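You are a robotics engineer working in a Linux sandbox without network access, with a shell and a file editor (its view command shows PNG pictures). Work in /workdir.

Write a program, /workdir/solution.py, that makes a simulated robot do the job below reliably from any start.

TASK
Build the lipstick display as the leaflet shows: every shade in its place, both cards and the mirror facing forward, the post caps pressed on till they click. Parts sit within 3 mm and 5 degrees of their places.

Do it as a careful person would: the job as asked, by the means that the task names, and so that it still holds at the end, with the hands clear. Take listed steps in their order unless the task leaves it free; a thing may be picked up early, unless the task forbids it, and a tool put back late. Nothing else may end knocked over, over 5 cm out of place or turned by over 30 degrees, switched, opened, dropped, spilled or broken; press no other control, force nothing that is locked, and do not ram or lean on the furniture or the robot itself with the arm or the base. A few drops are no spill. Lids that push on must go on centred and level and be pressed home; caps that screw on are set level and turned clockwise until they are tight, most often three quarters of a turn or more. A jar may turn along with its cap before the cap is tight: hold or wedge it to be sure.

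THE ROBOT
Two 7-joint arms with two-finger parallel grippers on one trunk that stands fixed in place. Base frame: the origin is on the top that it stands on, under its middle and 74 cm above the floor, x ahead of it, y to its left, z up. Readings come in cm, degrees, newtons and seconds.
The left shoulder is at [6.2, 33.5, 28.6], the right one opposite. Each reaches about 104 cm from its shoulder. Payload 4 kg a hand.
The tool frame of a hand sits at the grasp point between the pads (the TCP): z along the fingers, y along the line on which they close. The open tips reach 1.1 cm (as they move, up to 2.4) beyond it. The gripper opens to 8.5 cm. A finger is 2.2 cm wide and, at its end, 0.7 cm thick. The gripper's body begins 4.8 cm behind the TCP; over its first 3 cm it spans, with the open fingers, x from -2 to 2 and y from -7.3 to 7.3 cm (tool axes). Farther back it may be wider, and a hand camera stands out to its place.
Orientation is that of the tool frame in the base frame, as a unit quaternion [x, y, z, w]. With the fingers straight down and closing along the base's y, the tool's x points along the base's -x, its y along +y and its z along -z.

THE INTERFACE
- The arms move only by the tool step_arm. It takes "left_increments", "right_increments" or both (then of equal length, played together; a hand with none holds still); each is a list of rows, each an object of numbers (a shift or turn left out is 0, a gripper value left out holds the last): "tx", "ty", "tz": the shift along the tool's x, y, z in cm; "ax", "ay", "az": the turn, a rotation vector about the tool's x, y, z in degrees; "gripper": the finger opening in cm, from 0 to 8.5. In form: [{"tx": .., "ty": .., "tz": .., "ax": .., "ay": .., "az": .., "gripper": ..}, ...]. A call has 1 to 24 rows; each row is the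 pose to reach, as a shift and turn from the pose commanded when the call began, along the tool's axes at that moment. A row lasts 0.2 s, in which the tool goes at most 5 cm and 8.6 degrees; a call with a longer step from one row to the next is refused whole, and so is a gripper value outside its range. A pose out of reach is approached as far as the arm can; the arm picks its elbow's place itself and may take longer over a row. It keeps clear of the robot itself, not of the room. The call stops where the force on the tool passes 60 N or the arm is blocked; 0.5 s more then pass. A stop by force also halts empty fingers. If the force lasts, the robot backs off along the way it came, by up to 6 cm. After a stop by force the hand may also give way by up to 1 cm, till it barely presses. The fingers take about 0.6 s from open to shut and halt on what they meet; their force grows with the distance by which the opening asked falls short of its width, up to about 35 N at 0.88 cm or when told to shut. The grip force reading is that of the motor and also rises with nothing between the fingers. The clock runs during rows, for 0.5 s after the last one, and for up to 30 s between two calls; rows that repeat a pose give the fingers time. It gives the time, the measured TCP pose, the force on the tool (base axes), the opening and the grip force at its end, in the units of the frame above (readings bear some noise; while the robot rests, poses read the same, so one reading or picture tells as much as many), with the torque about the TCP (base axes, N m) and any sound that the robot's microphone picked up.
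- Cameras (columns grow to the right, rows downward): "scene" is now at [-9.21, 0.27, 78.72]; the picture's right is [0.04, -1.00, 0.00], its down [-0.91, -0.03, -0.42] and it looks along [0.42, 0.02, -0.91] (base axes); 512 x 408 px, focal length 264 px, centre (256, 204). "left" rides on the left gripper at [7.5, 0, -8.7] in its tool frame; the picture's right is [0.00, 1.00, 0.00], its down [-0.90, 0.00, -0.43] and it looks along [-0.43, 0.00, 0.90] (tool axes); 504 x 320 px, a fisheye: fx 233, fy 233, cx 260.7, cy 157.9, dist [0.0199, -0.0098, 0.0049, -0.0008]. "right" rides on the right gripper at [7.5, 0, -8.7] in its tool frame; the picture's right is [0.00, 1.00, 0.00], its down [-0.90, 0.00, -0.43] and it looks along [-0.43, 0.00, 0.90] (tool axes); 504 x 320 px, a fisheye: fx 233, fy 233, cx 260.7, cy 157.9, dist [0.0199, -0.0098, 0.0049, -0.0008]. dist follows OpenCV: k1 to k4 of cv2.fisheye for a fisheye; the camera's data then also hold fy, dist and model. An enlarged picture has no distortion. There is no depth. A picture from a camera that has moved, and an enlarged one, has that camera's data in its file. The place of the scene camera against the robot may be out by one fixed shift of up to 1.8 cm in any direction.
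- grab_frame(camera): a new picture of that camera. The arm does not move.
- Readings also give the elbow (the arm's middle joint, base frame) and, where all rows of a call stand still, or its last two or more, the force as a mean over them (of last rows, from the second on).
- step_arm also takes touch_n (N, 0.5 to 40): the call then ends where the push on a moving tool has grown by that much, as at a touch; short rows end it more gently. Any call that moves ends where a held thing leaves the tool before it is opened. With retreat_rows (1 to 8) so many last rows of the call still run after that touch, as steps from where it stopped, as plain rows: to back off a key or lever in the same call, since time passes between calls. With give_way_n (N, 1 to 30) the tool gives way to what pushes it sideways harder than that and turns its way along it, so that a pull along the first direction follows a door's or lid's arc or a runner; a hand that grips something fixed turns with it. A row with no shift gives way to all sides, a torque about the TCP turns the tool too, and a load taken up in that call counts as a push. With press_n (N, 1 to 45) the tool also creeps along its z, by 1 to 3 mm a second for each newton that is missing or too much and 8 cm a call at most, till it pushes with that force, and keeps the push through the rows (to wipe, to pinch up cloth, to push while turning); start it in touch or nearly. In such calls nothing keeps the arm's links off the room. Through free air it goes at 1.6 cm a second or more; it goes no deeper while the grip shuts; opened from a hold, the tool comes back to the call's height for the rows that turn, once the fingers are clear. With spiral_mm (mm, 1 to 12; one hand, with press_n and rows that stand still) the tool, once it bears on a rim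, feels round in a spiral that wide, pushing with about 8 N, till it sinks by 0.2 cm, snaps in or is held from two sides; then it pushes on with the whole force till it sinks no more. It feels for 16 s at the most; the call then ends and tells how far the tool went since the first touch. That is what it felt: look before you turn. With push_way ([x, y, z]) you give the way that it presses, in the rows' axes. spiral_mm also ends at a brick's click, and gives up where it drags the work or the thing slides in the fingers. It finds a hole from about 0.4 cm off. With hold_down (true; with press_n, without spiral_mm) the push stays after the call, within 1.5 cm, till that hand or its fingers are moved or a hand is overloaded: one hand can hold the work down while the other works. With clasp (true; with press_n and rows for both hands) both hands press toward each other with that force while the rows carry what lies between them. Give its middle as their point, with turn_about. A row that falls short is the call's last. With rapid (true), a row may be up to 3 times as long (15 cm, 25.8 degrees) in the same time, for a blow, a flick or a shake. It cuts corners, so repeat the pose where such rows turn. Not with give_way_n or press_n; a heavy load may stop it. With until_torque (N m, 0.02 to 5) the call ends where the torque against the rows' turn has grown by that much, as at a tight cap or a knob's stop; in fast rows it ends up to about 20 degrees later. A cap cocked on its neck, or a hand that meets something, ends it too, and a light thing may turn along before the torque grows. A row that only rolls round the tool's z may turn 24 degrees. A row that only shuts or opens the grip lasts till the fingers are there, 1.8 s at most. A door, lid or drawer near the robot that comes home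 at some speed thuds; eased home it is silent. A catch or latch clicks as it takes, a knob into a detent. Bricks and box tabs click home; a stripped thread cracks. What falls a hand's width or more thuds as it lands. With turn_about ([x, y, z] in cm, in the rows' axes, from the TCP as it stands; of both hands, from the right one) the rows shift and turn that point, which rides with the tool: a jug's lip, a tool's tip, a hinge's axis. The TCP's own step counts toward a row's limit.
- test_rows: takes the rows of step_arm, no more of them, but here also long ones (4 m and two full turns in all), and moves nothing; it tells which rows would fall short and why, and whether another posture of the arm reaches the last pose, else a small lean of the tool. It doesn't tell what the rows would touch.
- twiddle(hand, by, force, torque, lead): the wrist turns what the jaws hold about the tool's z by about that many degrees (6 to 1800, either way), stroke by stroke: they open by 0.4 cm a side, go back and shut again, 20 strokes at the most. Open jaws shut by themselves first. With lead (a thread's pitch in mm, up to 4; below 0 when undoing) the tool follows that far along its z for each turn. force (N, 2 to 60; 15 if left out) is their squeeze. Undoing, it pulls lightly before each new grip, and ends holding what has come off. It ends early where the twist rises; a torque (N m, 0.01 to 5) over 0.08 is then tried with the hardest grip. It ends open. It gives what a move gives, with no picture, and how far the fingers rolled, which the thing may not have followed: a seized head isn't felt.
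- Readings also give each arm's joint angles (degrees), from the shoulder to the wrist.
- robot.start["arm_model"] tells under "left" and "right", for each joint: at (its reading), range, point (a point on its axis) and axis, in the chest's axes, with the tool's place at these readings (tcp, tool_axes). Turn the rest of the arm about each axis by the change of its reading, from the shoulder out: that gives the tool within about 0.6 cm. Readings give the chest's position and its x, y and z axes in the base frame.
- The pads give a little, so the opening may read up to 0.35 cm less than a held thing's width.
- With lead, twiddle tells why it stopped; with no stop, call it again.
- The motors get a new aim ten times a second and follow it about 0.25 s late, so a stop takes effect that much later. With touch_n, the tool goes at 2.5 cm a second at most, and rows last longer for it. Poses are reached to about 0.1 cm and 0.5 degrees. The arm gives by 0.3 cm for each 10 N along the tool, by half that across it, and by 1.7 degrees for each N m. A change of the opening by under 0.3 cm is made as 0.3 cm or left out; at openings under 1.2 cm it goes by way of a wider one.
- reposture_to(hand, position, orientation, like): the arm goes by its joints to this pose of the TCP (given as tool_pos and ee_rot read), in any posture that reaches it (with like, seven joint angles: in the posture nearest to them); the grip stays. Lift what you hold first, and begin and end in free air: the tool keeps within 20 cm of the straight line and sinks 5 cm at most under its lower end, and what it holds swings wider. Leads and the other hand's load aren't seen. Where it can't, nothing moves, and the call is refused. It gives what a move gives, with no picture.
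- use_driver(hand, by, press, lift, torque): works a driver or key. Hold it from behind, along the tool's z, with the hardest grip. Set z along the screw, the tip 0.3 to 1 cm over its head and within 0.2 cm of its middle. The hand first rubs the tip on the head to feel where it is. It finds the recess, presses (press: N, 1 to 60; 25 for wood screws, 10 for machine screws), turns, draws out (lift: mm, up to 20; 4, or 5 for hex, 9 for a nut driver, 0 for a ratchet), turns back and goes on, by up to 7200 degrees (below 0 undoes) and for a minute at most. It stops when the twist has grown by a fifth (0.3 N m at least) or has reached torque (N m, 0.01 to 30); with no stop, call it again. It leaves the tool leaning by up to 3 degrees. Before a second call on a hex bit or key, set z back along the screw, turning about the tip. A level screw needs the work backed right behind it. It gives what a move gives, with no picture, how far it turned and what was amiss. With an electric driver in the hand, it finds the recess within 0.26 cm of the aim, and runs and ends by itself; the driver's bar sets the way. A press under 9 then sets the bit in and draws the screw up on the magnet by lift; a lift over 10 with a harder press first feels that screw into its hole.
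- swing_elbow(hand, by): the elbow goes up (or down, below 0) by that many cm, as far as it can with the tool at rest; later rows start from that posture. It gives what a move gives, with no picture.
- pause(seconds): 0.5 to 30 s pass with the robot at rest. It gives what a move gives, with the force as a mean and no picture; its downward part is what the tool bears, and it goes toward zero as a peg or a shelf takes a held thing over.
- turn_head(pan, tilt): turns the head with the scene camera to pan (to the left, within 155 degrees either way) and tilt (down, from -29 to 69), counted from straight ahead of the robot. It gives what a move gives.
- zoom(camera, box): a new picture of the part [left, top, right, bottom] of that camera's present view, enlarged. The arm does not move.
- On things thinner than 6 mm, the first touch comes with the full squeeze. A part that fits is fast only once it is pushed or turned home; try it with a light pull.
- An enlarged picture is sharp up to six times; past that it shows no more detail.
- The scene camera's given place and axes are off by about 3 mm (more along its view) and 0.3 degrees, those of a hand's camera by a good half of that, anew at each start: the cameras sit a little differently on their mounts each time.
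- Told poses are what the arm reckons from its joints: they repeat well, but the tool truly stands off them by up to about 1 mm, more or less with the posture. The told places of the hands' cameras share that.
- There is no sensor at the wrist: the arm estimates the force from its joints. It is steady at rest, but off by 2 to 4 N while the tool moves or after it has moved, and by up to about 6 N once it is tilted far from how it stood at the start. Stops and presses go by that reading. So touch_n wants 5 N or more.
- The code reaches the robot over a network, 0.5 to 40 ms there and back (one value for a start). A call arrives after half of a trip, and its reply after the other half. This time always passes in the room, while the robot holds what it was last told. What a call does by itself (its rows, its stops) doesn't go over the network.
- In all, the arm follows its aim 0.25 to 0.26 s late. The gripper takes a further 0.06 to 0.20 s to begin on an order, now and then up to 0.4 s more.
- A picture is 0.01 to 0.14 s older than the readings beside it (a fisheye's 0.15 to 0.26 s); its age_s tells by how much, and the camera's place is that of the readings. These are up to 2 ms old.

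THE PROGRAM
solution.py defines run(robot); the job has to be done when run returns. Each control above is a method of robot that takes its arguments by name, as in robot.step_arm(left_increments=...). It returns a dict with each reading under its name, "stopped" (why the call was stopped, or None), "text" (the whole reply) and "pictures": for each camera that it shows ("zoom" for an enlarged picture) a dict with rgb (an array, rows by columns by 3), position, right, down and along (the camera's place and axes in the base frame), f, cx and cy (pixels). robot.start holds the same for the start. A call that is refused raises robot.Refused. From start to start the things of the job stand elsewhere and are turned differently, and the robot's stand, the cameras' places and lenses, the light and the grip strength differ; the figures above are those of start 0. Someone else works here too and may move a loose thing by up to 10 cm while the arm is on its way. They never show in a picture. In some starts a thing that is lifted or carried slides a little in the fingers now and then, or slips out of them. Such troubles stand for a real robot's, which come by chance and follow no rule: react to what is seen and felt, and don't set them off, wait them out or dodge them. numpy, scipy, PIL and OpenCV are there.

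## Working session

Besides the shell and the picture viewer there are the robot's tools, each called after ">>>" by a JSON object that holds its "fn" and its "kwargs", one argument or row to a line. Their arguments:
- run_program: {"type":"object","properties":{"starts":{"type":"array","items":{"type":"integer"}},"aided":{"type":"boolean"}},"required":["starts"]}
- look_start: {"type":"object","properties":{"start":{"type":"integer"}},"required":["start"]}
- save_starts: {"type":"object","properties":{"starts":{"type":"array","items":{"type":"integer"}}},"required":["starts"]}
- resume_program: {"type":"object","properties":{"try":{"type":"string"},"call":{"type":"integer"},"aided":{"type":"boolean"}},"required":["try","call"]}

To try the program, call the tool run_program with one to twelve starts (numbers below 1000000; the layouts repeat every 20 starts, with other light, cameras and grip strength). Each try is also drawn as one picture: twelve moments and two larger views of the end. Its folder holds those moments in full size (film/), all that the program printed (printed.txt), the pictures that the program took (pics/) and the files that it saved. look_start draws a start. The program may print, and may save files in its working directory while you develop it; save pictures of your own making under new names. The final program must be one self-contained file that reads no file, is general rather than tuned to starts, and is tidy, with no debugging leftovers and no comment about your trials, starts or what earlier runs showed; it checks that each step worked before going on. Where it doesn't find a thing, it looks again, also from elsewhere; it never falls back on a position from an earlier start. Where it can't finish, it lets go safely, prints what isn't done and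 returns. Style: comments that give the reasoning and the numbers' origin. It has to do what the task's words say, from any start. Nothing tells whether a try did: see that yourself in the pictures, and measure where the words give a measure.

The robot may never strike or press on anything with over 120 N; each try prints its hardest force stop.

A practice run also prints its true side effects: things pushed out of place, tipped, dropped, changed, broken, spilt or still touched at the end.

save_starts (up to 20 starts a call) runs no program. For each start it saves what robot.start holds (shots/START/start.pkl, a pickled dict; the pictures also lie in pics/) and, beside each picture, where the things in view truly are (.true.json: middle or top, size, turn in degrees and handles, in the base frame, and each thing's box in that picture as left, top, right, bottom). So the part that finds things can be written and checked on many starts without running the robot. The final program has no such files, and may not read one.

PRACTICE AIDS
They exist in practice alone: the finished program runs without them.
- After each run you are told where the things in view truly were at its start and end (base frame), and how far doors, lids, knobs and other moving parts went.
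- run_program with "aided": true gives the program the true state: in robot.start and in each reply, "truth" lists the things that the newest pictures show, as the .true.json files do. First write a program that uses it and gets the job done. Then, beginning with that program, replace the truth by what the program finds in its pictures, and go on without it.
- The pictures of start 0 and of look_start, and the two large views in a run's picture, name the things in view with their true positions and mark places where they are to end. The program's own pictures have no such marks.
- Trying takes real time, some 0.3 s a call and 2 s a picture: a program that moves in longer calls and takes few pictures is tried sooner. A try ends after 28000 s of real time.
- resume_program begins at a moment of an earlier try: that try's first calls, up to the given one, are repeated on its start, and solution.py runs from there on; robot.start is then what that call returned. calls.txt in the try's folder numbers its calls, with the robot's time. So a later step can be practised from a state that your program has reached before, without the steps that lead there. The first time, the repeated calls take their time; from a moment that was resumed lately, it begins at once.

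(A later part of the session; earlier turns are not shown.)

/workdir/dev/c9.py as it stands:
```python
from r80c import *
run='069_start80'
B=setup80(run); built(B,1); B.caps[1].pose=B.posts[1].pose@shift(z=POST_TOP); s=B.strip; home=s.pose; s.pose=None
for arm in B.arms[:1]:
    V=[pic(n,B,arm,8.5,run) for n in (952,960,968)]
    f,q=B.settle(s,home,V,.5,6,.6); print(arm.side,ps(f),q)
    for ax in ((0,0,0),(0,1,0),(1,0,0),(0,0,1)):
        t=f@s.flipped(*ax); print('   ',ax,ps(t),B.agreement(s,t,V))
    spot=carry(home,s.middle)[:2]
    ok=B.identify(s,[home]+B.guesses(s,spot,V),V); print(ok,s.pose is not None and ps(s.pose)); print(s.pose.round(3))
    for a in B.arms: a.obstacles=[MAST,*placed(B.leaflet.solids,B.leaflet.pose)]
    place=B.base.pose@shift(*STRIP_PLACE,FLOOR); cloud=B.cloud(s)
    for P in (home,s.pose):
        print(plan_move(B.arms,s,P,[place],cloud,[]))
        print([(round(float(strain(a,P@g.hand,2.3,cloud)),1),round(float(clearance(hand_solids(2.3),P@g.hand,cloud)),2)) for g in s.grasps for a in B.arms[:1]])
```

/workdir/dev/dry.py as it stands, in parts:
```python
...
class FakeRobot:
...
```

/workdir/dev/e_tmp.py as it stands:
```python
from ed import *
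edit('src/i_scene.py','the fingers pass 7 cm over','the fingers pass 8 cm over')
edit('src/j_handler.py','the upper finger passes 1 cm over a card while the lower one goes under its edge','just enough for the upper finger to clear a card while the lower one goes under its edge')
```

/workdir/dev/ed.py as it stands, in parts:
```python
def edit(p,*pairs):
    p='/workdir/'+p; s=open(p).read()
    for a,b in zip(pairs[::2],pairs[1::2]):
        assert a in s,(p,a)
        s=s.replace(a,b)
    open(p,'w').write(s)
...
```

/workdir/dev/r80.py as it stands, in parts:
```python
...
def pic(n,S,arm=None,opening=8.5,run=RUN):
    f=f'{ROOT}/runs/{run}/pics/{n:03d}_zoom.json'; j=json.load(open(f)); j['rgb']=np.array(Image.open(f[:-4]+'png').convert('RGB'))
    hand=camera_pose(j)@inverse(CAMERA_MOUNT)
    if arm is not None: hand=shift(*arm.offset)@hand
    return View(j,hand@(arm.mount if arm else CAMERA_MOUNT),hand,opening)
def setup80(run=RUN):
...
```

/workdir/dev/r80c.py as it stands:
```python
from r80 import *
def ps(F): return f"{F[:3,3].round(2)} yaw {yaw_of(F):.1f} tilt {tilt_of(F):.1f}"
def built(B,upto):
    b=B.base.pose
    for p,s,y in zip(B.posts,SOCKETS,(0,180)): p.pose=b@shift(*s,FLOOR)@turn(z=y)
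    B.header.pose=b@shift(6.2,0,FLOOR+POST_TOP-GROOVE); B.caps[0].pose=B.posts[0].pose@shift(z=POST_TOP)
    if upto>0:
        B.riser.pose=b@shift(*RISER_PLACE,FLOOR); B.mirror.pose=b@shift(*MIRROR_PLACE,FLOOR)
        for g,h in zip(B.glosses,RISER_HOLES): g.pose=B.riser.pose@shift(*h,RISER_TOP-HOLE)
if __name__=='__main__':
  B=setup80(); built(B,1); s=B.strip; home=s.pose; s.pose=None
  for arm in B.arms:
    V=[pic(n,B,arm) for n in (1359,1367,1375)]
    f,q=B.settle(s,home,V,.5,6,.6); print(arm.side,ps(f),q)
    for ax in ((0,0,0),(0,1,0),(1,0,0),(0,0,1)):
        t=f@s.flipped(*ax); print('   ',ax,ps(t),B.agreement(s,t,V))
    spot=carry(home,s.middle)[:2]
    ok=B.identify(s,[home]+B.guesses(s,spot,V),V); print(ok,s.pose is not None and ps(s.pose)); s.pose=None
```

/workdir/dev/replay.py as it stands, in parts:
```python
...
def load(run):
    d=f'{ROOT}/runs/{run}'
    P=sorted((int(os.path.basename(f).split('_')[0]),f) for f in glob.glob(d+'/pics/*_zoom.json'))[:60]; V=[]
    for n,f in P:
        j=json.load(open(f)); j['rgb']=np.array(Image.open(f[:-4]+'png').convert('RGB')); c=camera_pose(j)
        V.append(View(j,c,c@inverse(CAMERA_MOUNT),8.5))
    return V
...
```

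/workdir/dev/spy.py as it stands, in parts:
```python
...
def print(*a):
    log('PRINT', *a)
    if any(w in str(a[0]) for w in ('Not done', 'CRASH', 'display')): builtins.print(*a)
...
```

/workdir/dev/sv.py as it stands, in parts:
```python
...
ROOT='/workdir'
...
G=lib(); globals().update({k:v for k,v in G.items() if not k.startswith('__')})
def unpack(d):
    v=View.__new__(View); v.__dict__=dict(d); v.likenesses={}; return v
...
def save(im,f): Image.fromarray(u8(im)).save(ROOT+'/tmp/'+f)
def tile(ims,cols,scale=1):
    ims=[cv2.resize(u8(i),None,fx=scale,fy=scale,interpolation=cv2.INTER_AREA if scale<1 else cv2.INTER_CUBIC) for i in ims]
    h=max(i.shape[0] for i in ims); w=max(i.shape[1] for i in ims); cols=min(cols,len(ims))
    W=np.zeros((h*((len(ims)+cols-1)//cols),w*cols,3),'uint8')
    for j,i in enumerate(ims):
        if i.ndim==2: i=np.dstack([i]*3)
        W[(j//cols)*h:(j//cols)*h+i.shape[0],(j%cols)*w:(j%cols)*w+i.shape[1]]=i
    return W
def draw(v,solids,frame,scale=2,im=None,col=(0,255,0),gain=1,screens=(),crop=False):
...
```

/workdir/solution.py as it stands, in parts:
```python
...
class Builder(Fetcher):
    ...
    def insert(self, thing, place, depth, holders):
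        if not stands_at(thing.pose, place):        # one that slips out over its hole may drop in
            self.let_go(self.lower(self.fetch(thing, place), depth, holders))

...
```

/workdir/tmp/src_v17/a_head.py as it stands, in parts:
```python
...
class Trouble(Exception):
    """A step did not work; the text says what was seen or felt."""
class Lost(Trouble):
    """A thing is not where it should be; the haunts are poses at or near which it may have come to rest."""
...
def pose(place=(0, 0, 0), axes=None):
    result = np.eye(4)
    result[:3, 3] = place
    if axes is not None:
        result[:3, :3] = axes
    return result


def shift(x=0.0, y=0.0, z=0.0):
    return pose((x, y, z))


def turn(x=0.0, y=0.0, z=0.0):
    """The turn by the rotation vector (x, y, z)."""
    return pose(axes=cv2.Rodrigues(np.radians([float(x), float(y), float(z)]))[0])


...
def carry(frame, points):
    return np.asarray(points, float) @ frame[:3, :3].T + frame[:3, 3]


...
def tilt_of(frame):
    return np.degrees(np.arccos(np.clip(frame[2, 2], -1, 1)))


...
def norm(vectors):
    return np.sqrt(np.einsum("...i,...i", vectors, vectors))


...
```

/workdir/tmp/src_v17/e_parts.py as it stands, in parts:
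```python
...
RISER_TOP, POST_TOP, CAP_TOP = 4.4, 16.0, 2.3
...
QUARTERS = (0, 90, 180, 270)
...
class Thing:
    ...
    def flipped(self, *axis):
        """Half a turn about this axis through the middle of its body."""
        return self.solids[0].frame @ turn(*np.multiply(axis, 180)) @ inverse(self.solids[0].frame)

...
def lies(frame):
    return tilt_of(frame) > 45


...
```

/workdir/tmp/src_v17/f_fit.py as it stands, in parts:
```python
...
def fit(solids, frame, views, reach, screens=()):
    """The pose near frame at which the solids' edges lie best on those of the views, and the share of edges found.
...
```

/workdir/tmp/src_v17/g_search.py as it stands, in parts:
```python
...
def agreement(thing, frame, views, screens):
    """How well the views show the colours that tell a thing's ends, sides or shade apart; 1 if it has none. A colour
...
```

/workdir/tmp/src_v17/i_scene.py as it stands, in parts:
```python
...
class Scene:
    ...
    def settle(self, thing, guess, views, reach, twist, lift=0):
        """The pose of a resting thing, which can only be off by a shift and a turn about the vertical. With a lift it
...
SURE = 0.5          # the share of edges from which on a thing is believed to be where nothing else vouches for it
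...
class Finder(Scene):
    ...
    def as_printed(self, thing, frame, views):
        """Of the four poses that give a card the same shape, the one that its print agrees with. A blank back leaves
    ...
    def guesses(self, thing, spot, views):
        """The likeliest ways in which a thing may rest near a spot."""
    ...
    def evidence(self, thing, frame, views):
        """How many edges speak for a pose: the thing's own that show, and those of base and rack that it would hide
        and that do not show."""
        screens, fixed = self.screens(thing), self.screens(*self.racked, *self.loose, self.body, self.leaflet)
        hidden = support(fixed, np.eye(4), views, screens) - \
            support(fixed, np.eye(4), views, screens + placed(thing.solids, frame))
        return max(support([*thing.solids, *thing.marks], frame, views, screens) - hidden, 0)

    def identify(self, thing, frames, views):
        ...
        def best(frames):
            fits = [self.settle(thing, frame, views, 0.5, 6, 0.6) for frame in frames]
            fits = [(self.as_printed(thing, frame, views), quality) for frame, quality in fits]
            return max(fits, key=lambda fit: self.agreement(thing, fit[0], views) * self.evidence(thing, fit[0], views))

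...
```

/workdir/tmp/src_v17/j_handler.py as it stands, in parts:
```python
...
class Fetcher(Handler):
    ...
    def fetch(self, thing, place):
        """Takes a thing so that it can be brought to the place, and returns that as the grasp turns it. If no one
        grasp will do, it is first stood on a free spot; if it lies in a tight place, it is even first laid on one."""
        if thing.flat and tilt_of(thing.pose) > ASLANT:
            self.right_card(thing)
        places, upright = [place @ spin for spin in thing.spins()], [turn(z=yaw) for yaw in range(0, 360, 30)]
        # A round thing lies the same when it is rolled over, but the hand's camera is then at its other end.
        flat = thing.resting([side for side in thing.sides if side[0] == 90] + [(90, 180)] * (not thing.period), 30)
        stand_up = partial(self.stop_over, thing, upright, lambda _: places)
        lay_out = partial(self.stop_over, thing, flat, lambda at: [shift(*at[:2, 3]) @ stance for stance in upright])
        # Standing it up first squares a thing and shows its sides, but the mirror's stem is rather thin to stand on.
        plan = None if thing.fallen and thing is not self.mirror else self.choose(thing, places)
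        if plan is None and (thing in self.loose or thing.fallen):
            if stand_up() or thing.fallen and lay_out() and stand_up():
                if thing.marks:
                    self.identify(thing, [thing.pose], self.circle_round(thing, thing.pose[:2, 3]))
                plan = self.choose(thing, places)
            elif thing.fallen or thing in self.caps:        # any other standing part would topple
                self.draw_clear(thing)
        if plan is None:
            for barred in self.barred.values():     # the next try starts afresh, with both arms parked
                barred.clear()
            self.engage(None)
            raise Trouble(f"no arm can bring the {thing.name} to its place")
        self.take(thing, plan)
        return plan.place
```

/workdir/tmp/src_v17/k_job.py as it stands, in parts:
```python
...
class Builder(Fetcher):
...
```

```bash
cd /workdir/dev && cat ../src/f_fit.py && sed -n '/^def agreement/,/^def scan/p' ../src/g_search.py; grep -n "RACK_TOP\b.*=\|RACK_FLOOR.*=" ../src/e_parts.py; sed -n '/^def rack/,/^def /p' ../src/e_parts.py; cat > c10.py <<'E'
from r80c import *
ims=[]
for run,ns in (('069_start80',(952,960,968)),('068_start80',(1359,1367,1375))):
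    B=setup80(run); built(B,1); B.caps[1].pose=B.posts[1].pose@shift(z=POST_TOP); s=B.strip; home=s.pose; s.pose=None
    V=[pic(n,B,B.arms[0],8.5,run) for n in ns]; print([ (v.eye-home[:3,3]).round(1) for v in V])
    for lift in (0,.2,.6):
        f,q=B.settle(s,home,V,.5,6,lift); print(lift,ps(f),round(q,2),'agree',B.agreement(s,f,V),'evid',B.evidence(s,f,V))
        f,q=B.settle(s,f,V,.5,6,lift); print(lift,ps(f),round(q,2),'agree',B.agreement(s,f,V),'evid',B.evidence(s,f,V))
        if run[2]=='9' and lift!=.2: ims+=[draw(v,s.solids,f,gain=1.5,scale=1) for v in V]
    print('home',B.agreement(s,home,V),B.evidence(s,home,V))
save(tile(ims,3),'a.png')
E
python c10.py
```

```text
# ---------------------------------------------------------------------------------------------------------------------
# Fitting a shape to the edges in pictures
# ---------------------------------------------------------------------------------------------------------------------

def moved(frame, change):
    """The frame after a small change: a shift (first three numbers) and a turn along its own axes."""
    return frame @ shift(*change[:3]) @ turn(*change[3:])


class Edges:
    """The edges of a shape that one view should show, and how sharply the picture changes to either side of them."""
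    STEP = 0.5      # pixels between two samples across an edge

    def __init__(self, view, solids, frame, reach, screens=()):
        eye = carry(inverse(frame), view.eye)
        points, ways = map(np.vstack, zip(*(solid.edges(eye) for solid in solids if solid.sharp)))
        world = carry(frame, points)
        pixels = view.pixels(world)
        along = view.pixels(carry(frame, points + 0.01 * unit(ways))) - pixels
        scale = view.focal / norm(world - view.eye)     # pixels in a cm
        keep = view.holds(pixels, 6) & (norm(along) > 0.002 * scale)        # an edge seen end-on tells nothing
        for solid in placed(solids, frame) + view.fingers + list(screens):
            keep[keep] = ~solid.hides(world[keep], view.eye)
        self.view, self.points, self.pixels, self.scale = view, points[keep], pixels[keep], scale[keep]
        along = unit(along[keep])
        self.across = along[:, ::-1] * (1, -1)
        half = int(reach * scale.mean() / self.STEP) + 6
        self.steps = np.arange(-half, half + 1) * self.STEP
        self.slope = np.zeros((len(self.points), len(self.steps)))
        if len(self.points):
            spots = self.pixels[:, None] + self.steps[:, None] * self.across[:, None]
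            profile = np.mean([sample(view.smooth, spots + tap * along[:, None]) for tap in (-3, -1.5, 0, 1.5, 3)], 0)
            self.slope[:, 1:-1] = norm(profile[:, 2:] - profile[:, :-2])
        # Weak and strong edges count nearly alike: gloss makes some very strong, and shade hides others.
        crest = cv2.dilate(self.slope, np.ones((1, 3))) == self.slope if len(self.points) else False
        self.crests = np.where(crest, self.slope ** 2 / (self.slope ** 2 + view.grain ** 2), 0)

    def offsets(self, frame, camera=None):
        """How far across themselves the edges move in the picture when the shape takes this pose."""
        return ((self.view.pixels(carry(frame, self.points), camera) - self.pixels) * self.across).sum(-1)

    def match(self, frame, window):
        """Takes for each point the best edge within about window cm of where this pose puts it."""
        spread = np.maximum(window * self.scale, 1.2)[:, None]
        worth = self.crests * np.exp(-0.5 * ((self.steps - self.offsets(frame)[:, None]) / spread) ** 2)
        rows, best = np.arange(len(worth)), np.clip(worth.argmax(1), 1, len(self.steps) - 2)
        before, at, after = (self.slope[rows, best + i] for i in (-1, 0, 1))
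        vertex = np.clip((after - before) / (2 * np.maximum(2 * at - before - after, 1e-9)), -1, 1)
        self.found, self.worth = self.steps[best] + self.STEP * vertex, worth[rows, best]

    def misses(self, frame, camera=None):
        """The matched edges' distances from the shape at this pose, in cm."""
        return (self.offsets(frame, camera) - self.found) / self.scale * np.sqrt(self.worth)


def fit(solids, frame, views, reach, screens=()):
    """The pose near frame at which the solids' edges lie best on those of the views, and the share of edges found.

    reach tells for each shift and turn along the frame's axes how far off the pose may be; 0 holds it fixed."""
    reach, first = np.array(reach, float), frame
    free = np.flatnonzero(reach)

    def changed(numbers):
        change = np.zeros(6)
        change[free] = numbers
        return moved(first, change)

    size = max(norm(solid.frame[:3, 3]) + norm(solid.half) for solid in solids)
    span = min(norm(reach[:3]) + np.radians(norm(reach[3:])) * size, 1.5)
    seen = [edges for edges in (Edges(view, solids, frame, span, screens) for view in views) if len(edges.points)]
    if not seen:
        return frame, 0.0
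    # First a search over the whole reach, with the edges' motion taken as linear, in rounds that narrow it down.
    rates = [np.array([edges.offsets(changed(step * 0.1)) * 10 for step in np.diag(reach[free])]) for edges in seen]
    count = max(int(6000 ** (1 / len(free))) // 2, 2)
    grid = np.array(list(itertools.product(np.linspace(-1, 1, 2 * min(count, 15) + 1), repeat=len(free))))
    numbers = np.zeros(len(free))
    for share in (1, 0.3):
        trials, score = numbers + share * grid, 0
        for edges, rate in zip(seen, rates):
            blur = max(share * np.abs(rate).max(0).mean() / count / edges.STEP / 2, 2)
            worth = cv2.GaussianBlur(edges.crests, (0, 1), blur) * blur
            spots = np.clip((trials @ rate - edges.steps[0]) / edges.STEP + 0.5, 0, len(edges.steps) - 1).astype(int)
            score = score + worth[np.arange(len(worth)), spots].sum(1)
        numbers = trials[np.argmax(score * (1 - 0.03 * (trials ** 2).sum(1)))]
    numbers = numbers * reach[free]
    for window in (0.06, 0.04, 0.03):
        frame = changed(numbers)
        seen = [edges for edges in (Edges(view, solids, frame, 0.2, screens) for view in views) if len(edges.points)]
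        if not seen:
            return first, 0.0
        for edges in seen:
            edges.match(frame, window)
        numbers = least_squares(
            lambda x: np.concatenate([edges.misses(changed(x)) for edges in seen] + [0.02 * x / reach[free]]),
            numbers, loss="soft_l1", f_scale=0.015, x_scale=reach[free]).x
    return changed(numbers), float(np.concatenate([edges.worth for edges in seen]).mean())


def support(solids, frame, views, screens):
    """How many more of the solids' edges the views bear out than not."""
    seen = [edges for edges in (Edges(view, solids, frame, 0.2, screens) for view in views) if len(edges.points)]
    for edges in seen:
        edges.match(frame, 0.04)
    return sum((2 * edges.worth - 1).sum() for edges in seen)
def agreement(thing, frame, views, screens):
    """How well the views show the colours that tell a thing's ends, sides or shade apart; 1 if it has none. A colour
    that no view can see counts half."""
    result, screens = 1.0, placed(thing.solids, frame) + screens
    for patch in thing.tells:
        points, shown = carry(frame, patch.points), []
        for view in views:
            pixels = view.pixels(points)
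            seen = view.holds(pixels) & ~np.any([solid.hides(points, view.eye) for solid in screens], 0)
            shown += list(sample(likeness(view, patch.colour), pixels[None])[0, seen])
        share = np.mean(shown) if shown else patch.wanted / 2
        result *= (share if patch.wanted else 1 - share) ** (1 / len(thing.tells))
    return result


class Chart:
    """What several views show of the table at a given height, laid over one another."""
    CELL = 0.2      # finer than the smallest mark, the 0.3 cm ring round a lipstick's hole
    PLANE = 1.5     # about the middle of a lying thing

    def __init__(self, views, low=TABLE_LOW, high=TABLE_HIGH):
        self.views, self.low, self.layers = views, low, {}
        self.shape = tuple(np.rint(np.subtract(high, low) / self.CELL).astype(int) + 1)
        self.places = low + self.CELL * np.stack(np.indices(self.shape), -1)

    def spread(self, view, image, height=PLANE):
        """An image in the view's pixels, as it falls on the cells at this height."""
        lens = np.array([[view.focal, 0, view.middle[0]], [0, view.focal, view.middle[1]], [0, 0, 1]])
        cells = np.array([[0, self.CELL, self.low[0]], [self.CELL, 0, self.low[1]], [0, 0, height], [0, 0, 1]])
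        return cv2.warpPerspective(image, lens @ inverse(view.camera)[:3] @ cells, self.shape[::-1],
                                   flags=cv2.INTER_LINEAR | cv2.WARP_INVERSE_MAP)

    def layer(self, colour, height):
        if (colour, height) not in self.layers:
            total = sum(self.spread(view, np.dstack([likeness(view, colour) * view.weight, view.weight]), height)
                        for view in self.views)
            self.layers[colour, height] = total[..., 0] / (total[..., 1] + 0.05)
        return self.layers[colour, height]

    def score(self, patches, stance):
        """For each cell, how well a thing that stood there, turned like stance, would explain the colours."""
        result = np.ones(self.shape, np.float32)
        for patch in patches:
            mean = np.zeros(self.shape, np.float32)
            for x, y, z in carry(stance, patch.points):
                step = np.array([[1, 0, y / self.CELL], [0, 1, x / self.CELL]])
                mean += cv2.warpAffine(self.layer(patch.colour, round(z * 5) / 5), step, self.shape[::-1],
                                       flags=cv2.INTER_NEAREST | cv2.WARP_INVERSE_MAP) / len(patch.points)
            result *= mean if patch.wanted else 1 - mean
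        return np.maximum(result, 0) ** (1 / sum(patch.wanted for patch in patches))

    def search(self, patches, stances, taken=(), count=1):
        """Scores and poses for the likeliest places outside the solids that are taken."""
        scores = np.array([self.score(patches, stance) for stance in stances])
        best, found = scores.max(0), []
        while len(found) < count and best.max() > 0:
            cell = np.unravel_index(best.argmax(), self.shape)
            if all(solid.gaps(np.r_[self.places[cell], 1]) > 0.5 for solid in taken):
                stance = stances[scores[:, cell[0], cell[1]].argmax()]
                found.append((float(best[cell]), shift(*self.places[cell]) @ stance))
            best[norm(self.places - self.places[cell]) < 2] = 0
        return found

    def slopes(self, view, height=PLANE):
        """A view's slope in each cell as a complex number. Its angle is doubled, so that an edge counts the same
        whichever side is the lighter one."""
        down, across = np.gradient(self.spread(view, view.smooth, height), axis=(0, 1))
        squares = ((down + 1j * across) ** 2).sum(-1)
        return squares / np.sqrt(np.abs(squares) + 1e-6)

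    def changes(self, earlier, known):
        """Places, the largest first, where most views show edges that are neither in the earlier views from the same
        stations nor within the known solids."""
        total, weights, five = 0, 0.1, np.ones((5, 5))
        for view, old in zip(self.views, earlier):
            weight = self.spread(view, view.weight * view.beside(known))
            weight *= cv2.erode(weight * self.spread(old, old.weight), five) > 0
            now, before = np.abs(self.slopes(view)), cv2.dilate(np.abs(self.slopes(old)), np.ones((3, 3)))
            total += weight * cv2.dilate(np.float32(now > 2 * view.grain + 1.3 * before) * (weight > 0), five)
            weights += weight
        _, _, stats, middles = cv2.connectedComponentsWithStats(cv2.dilate(np.uint8(total > weights / 2), five))
        areas = stats[1:, cv2.CC_STAT_AREA] * self.CELL ** 2      # a cap, the smallest part, makes 18 square cm
        return [self.low + self.CELL * middles[1 + i, ::-1] for i in np.argsort(-areas) if areas[i] > 6]


def scan(solids, stances, views, spot, known):
54:BASE_TOP, SOCKET_TOP, FLOOR, RACK_TOP, RACK_FLOOR = 2.6, 3.8, 0.8, 2.3, 0.5
303:    bolts = [drum(1.2, RACK_TOP, 2.8, y=y, sharp=False) for y in (11.3, -11.3)]
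def rack():
    """The wooden block in which posts, cards and mirror stand at first."""
    beside = [lattice((-7, 7), range(-12, 13, 4), [RACK_TOP]), lattice(range(-4, 5, 2), (-14, 14), [RACK_TOP])]
    bolts = [drum(1.2, RACK_TOP, 2.8, y=y, sharp=False) for y in (11.3, -11.3)]
    slots = [box(0.42, 21.9, RACK_TOP, RACK_TOP, x) for x in (4.3, -4.3)]
    return Thing("rack", [box(11, 25, 0, RACK_TOP), *bolts, *slots],
                 [Patch("wood", lattice((-5, -2.5, 2.5, 5), ys, [RACK_TOP])) for ys in ((-12, -11), (-4, 4), (11, 12))]
                 + [Patch("wood", np.vstack(beside), False)])


def leaflet():
[array([-10.6,  -6. ,  35. ]), array([ -0.1, -12.1,  35. ]), array([-0.1, 11.8, 35.1])]
0 [37.69 31.3   0.5 ] yaw -0.1 tilt 0.0 0.92 agree 0.69969547 evid 120.69602689316777
0 [37.69 31.3   0.5 ] yaw -0.1 tilt 0.0 0.92 agree 0.6997439 evid 121.15202231760989
0.2 [37.74 31.3   0.47] yaw -0.1 tilt 0.7 0.94 agree 0.68206596 evid 137.08554719596592
0.2 [37.74 31.3   0.47] yaw -0.1 tilt 0.7 0.95 agree 0.6818466 evid 137.6673094326734
0.6 [37.62 31.38 -0.  ] yaw -0.1 tilt 4.3 0.76 agree 0.6302044 evid 74.51814897214159
0.6 [37.73 31.58 -0.39] yaw -0.1 tilt 5.7 0.79 agree 0.60296786 evid 83.39817061073327
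home 0.6721296 67.85006093966888
[array([-10.6,  -6. ,  35. ]), array([ -0.2, -12.1,  35. ]), array([ 0.1, 11.9, 35. ])]
0 [37.7  31.35  0.5 ] yaw -0.1 tilt 0.0 0.92 agree 0.68379486 evid 124.79662895960772
0 [37.7  31.35  0.5 ] yaw -0.1 tilt 0.0 0.92 agree 0.683901 evid 124.62880431926942
0.2 [37.79 31.34  0.47] yaw -0.1 tilt 1.3 0.93 agree 0.6569707 evid 132.86537480633407
0.2 [37.72 31.34  0.47] yaw -0.1 tilt 0.3 0.93 agree 0.67932504 evid 129.30715608325175
0.6 [37.8  31.34  0.47] yaw -0.1 tilt 1.4 0.93 agree 0.6553057 evid 134.00026335581492
0.6 [37.74 31.34  0.47] yaw -0.1 tilt 0.6 0.92 agree 0.67170286 evid 129.46242572157922
home 0.6723778 91.43270610691596
```

View /workdir/tmp/a.png

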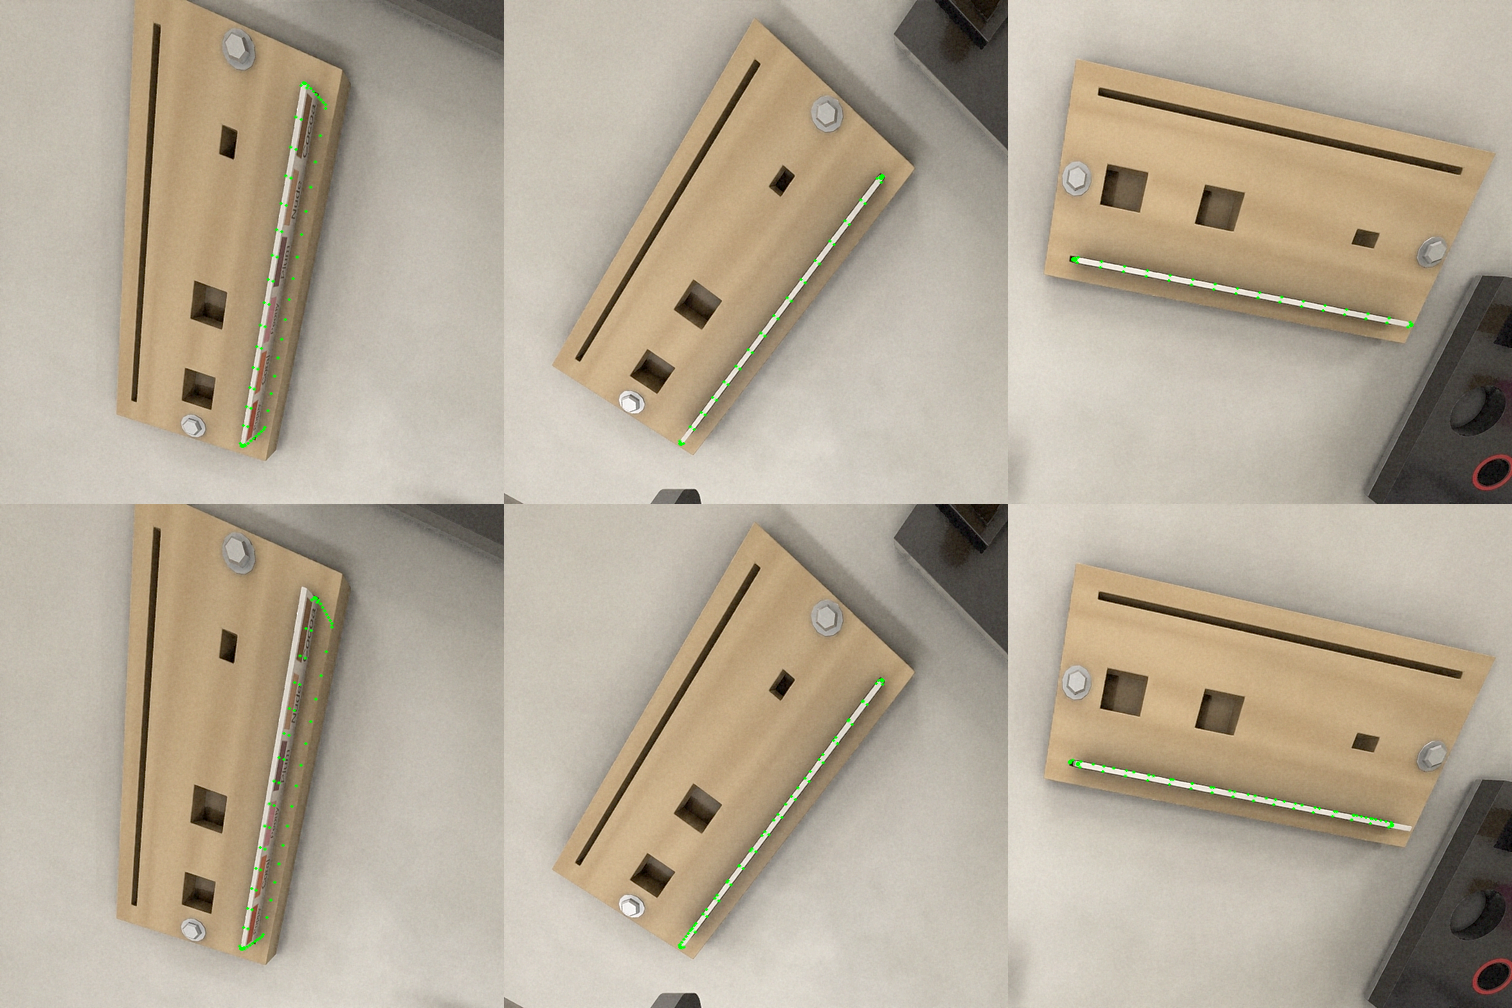

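```bash
cd /workdir/dev && cat idt.py idv.py idc.py | head -120; ls ../tmp/*.pkl | grep -v "bad\|big\|small\|cap_" | head -60
```

```text
# test of guesses+identify on stored close views
from sv import *
FIT=G["fit"]; import dry,time; G["fit"]=FIT
from dataclasses import replace
b=Builder(dry.FakeRobot(0)); rng=np.random.default_rng(0); ims=[]
for f in sorted(sum((glob.glob(f'{ROOT}/runs/{r}*/id*.pkl') for r in sys.argv[2:]),[]),key=lambda f:(f.split('/')[-2],int(f.split('id')[-1][:-4]))):
    d=pickle.load(open(f,'rb'))
    if not any(d['name'].endswith(w) for w in sys.argv[1].split(',')) or len(d['views'])<2: continue
    for t,p in zip(b.things,d['things']): t.pose=p
    th=b.things[d['index']]; old=th.pose; th.pose=None; mid=carry(d['guess'],th.middle)
    c=[o for o in d['truth'] if all(w in o['name'].split() for w in th.name.split()) and norm(np.array(o['centre'][:2])-mid[:2])<3]
    if not c and not (d['ok'] and 'cap' in th.name) and not f.endswith(('026_start8/id29.pkl','026_start8/id41.pkl')) and not os.environ.get('ALL'): continue
    V=[unpack(v) for v in d['views']]; spot=(np.array(c[0]['centre'][:2]) if c else mid[:2])+rng.uniform(-2,2,2); t0=time.time()
    fr=b.guesses(th,spot,V); t1=time.time(); ok=b.identify(th,fr,V)
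    F=th.pose if ok else fr[0]; gap=(np.array(c[0]['centre'])-carry(F,th.middle)).round(1) if c else ''
    print(f.split('/')[-2][:3],f.split('start')[-1][:-4],th.name,ok,gap,round(tilt_of(F)),c and c[0]['tilt'],'old',old is not None and f"{norm(F[:3,2]-old[:3,2]):.1f} {norm(F[:3,0]-old[:3,0])*(th.period==360):.1f}",'agree',np.round([b.agreement(replace(th,tells=[p]),F,V) for p in th.tells],2),'q',round(b.settle(th,F,V,.1,1)[1],2),f'{t1-t0:.1f}s',flush=True)
from sv import *
FIT=G["fit"]; import dry,time; G["fit"]=FIT
from dataclasses import replace
b=Builder(dry.FakeRobot(0)); rng=np.random.default_rng(0); ims=[]
for a in sys.argv[1:]:
    r,n=a.split(':'); d=pickle.load(open(f'{ROOT}/runs/{r}/id{n}.pkl','rb'))
    for t,p in zip(b.things,d['things']): t.pose=p
    th=b.things[d['index']]; th.pose=None; V=[unpack(v) for v in d['views']]
    spot=d['spot'] if 'spot' in d else carry(d['guess'],th.middle)[:2]
    fr=b.guesses(th,spot,V); R=[]
    for f in fr[:8]:
        F,q=b.settle(th,f,V,.5,6,.6); s=support([*th.solids,*th.marks],F,V,b.screens(th)); ag=b.agreement(th,F,V)
        print(a,th.name,carry(f,th.middle).round(1),round(tilt_of(f)),'->',carry(F,th.middle).round(1),round(tilt_of(F)),'q',round(q,2),'sup',round(s),'ag',round(ag,3)); R.append((ag*s,F))
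    F=max(R,key=lambda r:r[0])[1]
    for v in (V*3)[:3]: im=draw(v,th.solids,F,1.5,crop=30); ims.append(cv2.resize(im,None,fx=300/max(im.shape),fy=300/max(im.shape)))
save(tile(ims,6),'a.png')
from sv import *
FIT=G["fit"]; import dry,time; G["fit"]=FIT
from dataclasses import replace
b=Builder(dry.FakeRobot(0)); ims=[]
for a in sys.argv[1:]:
    r,n=a.split(':'); d=pickle.load(open(f'{ROOT}/runs/{r}/id{n}.pkl','rb'))
    for t,p in zip(b.things,d['things']): t.pose=p
    th=b.things[d['index']]; th.pose=None; V=[unpack(v) for v in d['views']]; t0=time.time()
    spot=d['spot'] if d.get('spot') is not None else carry(d['guess'],th.middle)[:2]
    fr=b.guesses(th,spot[:2],V); ok=b.identify(th,fr,V); F=th.pose if ok else fr[0]
    c=[(o['centre'],o['tilt'],o['yaw']) for o in d['truth'] or [] if all(w in o['name'].split() for w in th.name.split())]
    print(a,th.name,ok,carry(F,th.middle).round(1),round(tilt_of(F)),'x',F[:3,0].round(1),'y',F[:3,1].round(1),c,np.round([b.agreement(replace(th,tells=[p]),F,V) for p in th.tells],2),'q',round(b.settle(th,F,V,.1,1)[1],2),round(time.time()-t0),flush=True)


../tmp/c5.pkl
../tmp/cal_066_start73.pkl
../tmp/cal_068_start80.pkl
../tmp/cal_069_start80.pkl
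../tmp/cap80.pkl
../tmp/m2.pkl
../tmp/poses_066_start73.pkl
../tmp/poses_067_start75.pkl
../tmp/poses_068_start80.pkl
../tmp/poses_069_start80.pkl
../tmp/scene_020_start1.pkl
../tmp/scene_020_start8.pkl
../tmp/scene_021_start21.pkl
../tmp/scene_021_start26.pkl
../tmp/scene_021_start28.pkl
../tmp/scene_021_start30.pkl
../tmp/scene_021_start31.pkl
../tmp/scene_022_start0.pkl
../tmp/scene_022_start26.pkl
../tmp/scene_022_start28.pkl
../tmp/scene_022_start4.pkl
../tmp/scene_023_start20.pkl
../tmp/scene_023_start24.pkl
../tmp/scene_023_start33.pkl
../tmp/scene_023_start35.pkl
../tmp/scene_026_start1.pkl
../tmp/scene_026_start2.pkl
../tmp/scene_026_start5.pkl
../tmp/scene_026_start8.pkl
../tmp/scene_027_start36.pkl
../tmp/scene_027_start37.pkl
../tmp/scene_027_start38.pkl
../tmp/scene_027_start39.pkl
../tmp/scene_034_start40.pkl
../tmp/scene_034_start41.pkl
../tmp/scene_034_start42.pkl
../tmp/scene_034_start43.pkl
../tmp/scene_034_start44.pkl
../tmp/scene_035_start45.pkl
../tmp/scene_035_start46.pkl
../tmp/scene_035_start47.pkl
../tmp/scene_056_start48.pkl
../tmp/scene_056_start49.pkl
../tmp/scene_056_start50.pkl
../tmp/scene_056_start51.pkl
../tmp/scene_060_start52.pkl
../tmp/scene_060_start53.pkl
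../tmp/scene_060_start54.pkl
../tmp/scene_060_start55.pkl
../tmp/scene_061_start56.pkl
../tmp/scene_061_start57.pkl
../tmp/scene_061_start58.pkl
../tmp/scene_061_start59.pkl
```

```bash
cd /workdir/dev && ls ../runs/*/id*.pkl | wc -l && cat > c11.py <<'E'
from sv import *
FIT=G["fit"]; import dry,time; G["fit"]=FIT
b=Builder(dry.FakeRobot(0))
def ident(self,thing,frames,views,lifts):
    def best(frames):
        fits=[self.settle(thing,frame,views,0.5,6,lift) for frame in frames for lift in lifts]
        fits=[(self.as_printed(thing,frame,views),quality) for frame,quality in fits]
        return max(fits,key=lambda fit:self.agreement(thing,fit[0],views)*self.evidence(thing,fit[0],views))
    found,quality=best(frames)
    flips=[thing.flipped(0,flip,0) for flip in (0,1)[:1+lies(found)]]
    twins=[found@flip@turn(z=roll) for flip in flips for roll in QUARTERS] if thing.marks else [found]
    found,quality=best(twins)
    return found,quality,quality>SURE and self.agreement(thing,found,views)>.24,self.evidence(thing,found,views)
files=sorted(glob.glob(f'{ROOT}/runs/*/id*.pkl'))[::-1][int(sys.argv[1])::2]
for f in files:
    d=pickle.load(open(f,'rb'))
    if len(d['views'])<2 or not d.get('truth'): continue
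    for t,p in zip(b.things,d['things']): t.pose=p
    th=b.things[d['index']]; th.pose=None
    spot=d['spot'] if d.get('spot') is not None else carry(d['guess'],th.middle)[:2]
    c=[o for o in d['truth'] if all(w in o['name'].split() for w in th.name.split()) and norm(np.array(o['centre'][:2])-spot[:2])<8]
    if not c and not d['ok']: continue
    V=[unpack(v) for v in d['views']]; t0=time.time(); fr=b.guesses(th,spot[:2],V); out=[]
    if not fr: continue
    R=[ident(b,th,fr,V,l) for l in ((.6,),(.2,.6))]
    same=norm((R[0][0]-R[1][0])[:3,3])<.15 and norm((R[0][0]-R[1][0])[:3,2])<.04 and R[0][2]==R[1][2]
    print('same' if same else 'DIFF',f.split('runs/')[1],th.name,c and c[0]['tilt'],*[f"| {ok} {(np.array(c[0]['centre'])-carry(F,th.middle)).round(1) if c else carry(F,th.middle).round(1)} t{tilt_of(F):.0f} q{q:.2f} e{e:.0f}" for F,q,ok,e in R[same:]],round(time.time()-t0),flush=True)
E
export OMP_NUM_THREADS=1 OPENBLAS_NUM_THREADS=1; (timeout 500 python c11.py 0 > ../tmp/o1.txt 2>&1 & timeout 500 python c11.py 1 > ../tmp/o2.txt 2>&1; wait); cat ../tmp/o1.txt ../tmp/o2.txt
```

```text
383
Traceback (most recent call last):
  File "/workdir/dev/c11.py", line 27, in <module>
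    print('same' if same else 'DIFF',f.split('runs/')[1],th.name,c and c[0]['tilt'],*[f"| {ok} {(np.array(c[0]['centre'])-carry(F,th.middle)).round(1) if c else carry(F,th.middle).round(1)} t{tilt_of(F):.0f} q{q:.2f} e{e:.0f}" for F,q,ok,e in R[same:]],round(time.time()-t0),flush=True)
                                                                                                                                                                                                                                                   ~^^^^^^^
TypeError: slice indices must be integers or None or have an __index__ method
Traceback (most recent call last):
  File "/workdir/dev/c11.py", line 27, in <module>
    print('same' if same else 'DIFF',f.split('runs/')[1],th.name,c and c[0]['tilt'],*[f"| {ok} {(np.array(c[0]['centre'])-carry(F,th.middle)).round(1) if c else carry(F,th.middle).round(1)} t{tilt_of(F):.0f} q{q:.2f} e{e:.0f}" for F,q,ok,e in R[same:]],round(time.time()-t0),flush=True)
                                                                                                                                                                                                                                                   ~^^^^^^^
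TypeError: slice indices must be integers or None or have an __index__ method
```

```bash
cd /workdir/dev && sed -i 's/R\[same:\]/R[int(same):]/' c11.py && export OMP_NUM_THREADS=1 OPENBLAS_NUM_THREADS=1; (timeout 540 python c11.py 0 > ../tmp/o1.txt 2>&1 & timeout 540 python c11.py 1 > ../tmp/o2.txt 2>&1; wait); cat ../tmp/o1.txt ../tmp/o2.txt
```

```text
same 059_start46/id5.pkl red lipstick 90 | True [ 0.2 -0.  -0.1] t92 q0.64 e124 8
same 058_start46/id2.pkl header card 90 | True [ 0.1 -0.1  0.1] t90 q0.96 e302 19
same 058_start46/id0.pkl header card 90 | True [0.1 0.  0. ] t90 q0.91 e302 18
same 057_start46/id1.pkl header card 90 | True [ 0.  -0.1  0.1] t90 q0.96 e338 21
same 055_start46/id2.pkl header card 0 | True [ 0.1 -0.1  0.2] t1 q0.79 e131 18
same 055_start46/id0.pkl header card 90 | True [ 0.  -0.   0.1] t90 q0.91 e289 18
DIFF 054_start46/id6.pkl header card 24 | False [-1.3  1.4  8. ] t51 q0.44 e0 | False [-1.3  1.9  7.9] t51 q0.42 e0 20
DIFF 054_start46/id2.pkl header card 24 | False [0.5 0.6 9.3] t45 q0.43 e0 | False [0.5 0.3 9.3] t46 q0.40 e0 22
same 054_start46/id0.pkl header card 2 | True [-0.1 -0.1  0.8] t1 q0.75 e117 19
same 053_start46/id8.pkl header card 90 | True [ 0.1 -0.   0.1] t91 q0.91 e348 19
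same 053_start46/id6.pkl header card 90 | True [ 0.1 -0.1  0.1] t91 q0.94 e384 19
same 053_start46/id4.pkl header card 90 | True [ 0. -0.  0.] t91 q0.90 e351 19
same 053_start46/id2.pkl header card 90 | True [ 0.1 -0.1  0.1] t91 q0.93 e366 19
same 053_start46/id1.pkl header card 110 | True [ 0.1 -0.   0.1] t111 q0.87 e319 18
same 051_start46/id3.pkl post cap [] | True [53.3 30.3  1.2] t0 q0.62 e33 6
same 051_start46/id1.pkl header card 90 | True [ 0.1 -0.   0.1] t91 q0.91 e208 19
same 046_start46/id1.pkl header card 90 | True [ 0.1 -0.1  0.1] t91 q0.90 e198 20
same 044_start45/id0.pkl header card 1 | True [ 0.  -0.   0.4] t3 q0.73 e138 20
same 035_start45/id8.pkl purple gloss [] | True [ 20.9 -11.1   1. ] t91 q0.67 e133 10
same 035_start45/id6.pkl purple gloss [] | True [44.3 -4.8  0.9] t90 q0.67 e146 11
same 035_start45/id4.pkl gloss riser 0 | True [ 0.1 -0.1 -0. ] t0 q0.89 e480 24
same 035_start45/id2.pkl gloss riser 0 | True [ 0.1 -0.1 -0. ] t0 q0.87 e457 24
same 035_start45/id1.pkl header card 111 | True [ 0. -0.  0.] t111 q0.87 e291 18
same 033_start37/id0.pkl header card 90 | True [0.1 0.1 0.1] t90 q0.82 e161 20
same 031_start37/id0.pkl header card 0 | True [ 0.1  0.1 -0. ] t0 q0.73 e129 21
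same 027_start38/id2.pkl post cap [] | True [44.9  9.5  1.1] t0 q0.63 e38 8
same 026_start8/id8.pkl red gloss 90 | True [0.2 0.1 0.2] t86 q0.70 e195 11
same 026_start8/id6.pkl pink gloss 90 | True [ 0.  0. -0.] t90 q0.71 e195 11
same 026_start8/id50.pkl wand pot 90 | True [ 0.   0.2 -0.1] t90 q0.73 e90 7
same 026_start8/id4.pkl post 0 | True [ 0.1  0.1 -0. ] t0 q0.78 e349 36
same 059_start46/id4.pkl red lipstick 90 | True [ 0.2 -0.2 -0.1] t91 q0.57 e68 8
same 059_start46/id0.pkl pink gloss 0 | True [ 0.1 -0.1 -0.1] t0 q0.72 e232 10
same 058_start46/id1.pkl header card 90 | True [ 0. -0.  0.] t90 q0.94 e331 18
same 057_start46/id2.pkl header card 90 | True [ 0.1 -0.   0.1] t90 q0.94 e295 19
same 057_start46/id0.pkl header card 90 | True [ 0.  -0.   0.1] t90 q0.92 e295 19
same 055_start46/id1.pkl header card 90 | True [ 0.1 -0.1  0. ] t90 q0.92 e319 19
DIFF 054_start46/id5.pkl header card 24 | False [4.3 1.8 7.5] t111 q0.32 e89 | False [4.1 1.9 7. ] t111 q0.35 e112 21
DIFF 054_start46/id3.pkl header card 24 | False [-1.4  2.   7.6] t51 q0.45 e0 | False [-1.3  2.   7.7] t50 q0.47 e0 21
same 054_start46/id1.pkl header card 2 | True [ 0.  -0.2  0.5] t3 q0.60 e42 19
same 053_start46/id9.pkl header card 90 | True [ 0.  -0.   0.1] t90 q0.92 e337 18
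same 053_start46/id7.pkl header card 90 | True [ 0.1 -0.   0.1] t91 q0.91 e365 19
same 053_start46/id5.pkl header card 90 | True [ 0.  -0.   0.1] t91 q0.92 e363 18
same 053_start46/id3.pkl header card 90 | True [ 0.1 -0.   0.1] t90 q0.92 e344 18
same 053_start46/id10.pkl header card 90 | True [ 0.1 -0.   0.1] t90 q0.94 e350 18
same 053_start46/id0.pkl header card 110 | True [ 0.1 -0.   0.1] t111 q0.79 e210 18
DIFF 051_start46/id0.pkl header card 90 | False [ 0.5  0.7 -3.6] t107 q0.40 e0 | False [ 0.4  1.  -3. ] t106 q0.36 e0 19
same 046_start46/id0.pkl header card 90 | True [ 0.1 -0.1  0.1] t91 q0.86 e204 20
same 035_start45/id9.pkl red lipstick 90 | True [ 0.1 -0.   0. ] t90 q0.69 e171 10
same 035_start45/id3.pkl gloss riser 0 | True [-2.9  2.6 -0. ] t0 q0.60 e131 24
same 035_start45/id10.pkl red lipstick 90 | True [ 0.1 -0.  -0. ] t90 q0.61 e94 9
same 035_start45/id0.pkl header card 111 | True [-0. -0.  0.] t111 q0.89 e283 20
DIFF 033_start37/id1.pkl shade strip 90 | True [0.1 0.1 0.2] t89 q0.79 e134 | True [ 0.1 -0.   0. ] t89 q0.79 e140 18
same 032_start37/id0.pkl header card 90 | True [0.  0.1 0.1] t91 q0.84 e173 19
same 027_start38/id3.pkl gloss riser 0 | True [ 0.1 -0.   0. ] t0 q0.89 e476 25
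same 026_start8/id9.pkl red gloss 90 | True [0.  0.1 0.3] t92 q0.71 e171 10
DIFF 026_start8/id7.pkl red gloss 90 | False [ -8.4 -10.4  -2.5] t91 q0.62 e8 | False [ -8.4 -10.3  -2.2] t90 q0.67 e16 11
same 026_start8/id51.pkl wand pot 180 | False [ 0.   0.1 -1.3] t0 q0.67 e93 8
same 026_start8/id3.pkl post 0 | True [0.1 0.1 0.1] t0 q0.77 e354 37
same 026_start8/id26.pkl post 81 | True [ 0.   0.1 -0. ] t81 q0.68 e223 37
```

```bash
cd /workdir && python - <<'E'
import sys; sys.path.insert(0,'dev')
from ed import edit
edit('src/i_scene.py','''            fits = [self.settle(thing, frame, views, 0.5, 6, 0.6) for frame in frames]
''','''            # The wide search is coarse and may pass over a thin card's edges, so there is a narrow one as well.
            fits = [self.settle(thing, frame, views, 0.5, 6, lift) for frame in frames for lift in (0.2, 0.6)]
''')
edit('src/j_handler.py','''            raise Trouble(f"no arm can bring the {thing.name} to its place")
''','''            words = f"no arm can bring the {thing.name} to its place"
            raise Lost(words, thing.pose, *thing.haunts) if thing.haunts else Trouble(words)    # it may be misjudged
''')
E
sed -n '/^class Trouble/,/^def /p' src/a_head.py; cd dev && python c9.py | head -12; cd .. && cat src/*.py > solution.py && awk 'length>120' solution.py; python -m py_compile solution.py && rm -rf tmp/src_v18 && cp -r src tmp/src_v18 && md5sum solution.py
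```

```text
class Trouble(Exception):
    """A step did not work; the text says what was seen or felt."""


class Lost(Trouble):
    """A thing is not where it should be; the haunts are poses at or near which it may have come to rest."""

    def __init__(self, text, *haunts):
        super().__init__(text)
        self.haunts = haunts


# ---------------------------------------------------------------------------------------------------------------------
# Poses, as 4 x 4 matrices
# ---------------------------------------------------------------------------------------------------------------------

def pose(place=(0, 0, 0), axes=None):
left [37.62 31.38 -0.  ] yaw -0.1 tilt 4.3 0.7600591080438944
    (0, 0, 0) [37.62 31.38 -0.  ] yaw -0.1 tilt 4.3 0.6302044
    (0, 1, 0) [37.7  31.11  3.79] yaw -0.1 tilt 175.7 0.7196514
    (1, 0, 0) [37.7  31.11  3.79] yaw 179.9 tilt 175.7 0.7892094
    (0, 0, 1) [37.62 31.38 -0.  ] yaw 179.9 tilt 4.3 0.23258662
True [37.74 31.3   0.47] yaw -0.1 tilt 0.7
[[ 1.     0.002 -0.011 37.736]
 [-0.002  1.     0.005 31.296]
 [ 0.011 -0.005  1.     0.469]
 [ 0.     0.     0.     1.   ]]
Plan(arm=<Arm object at 0x7f8ef283cd70>, grasp=Grasp(hand=array([[-0.   , -1.   ,  0.   , -0.   ],
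       [-1.   ,  0.   ,  0.   , -2.3  ],
14e6222b4ffa675050fff1fc2d4b5bca  solution.py
```

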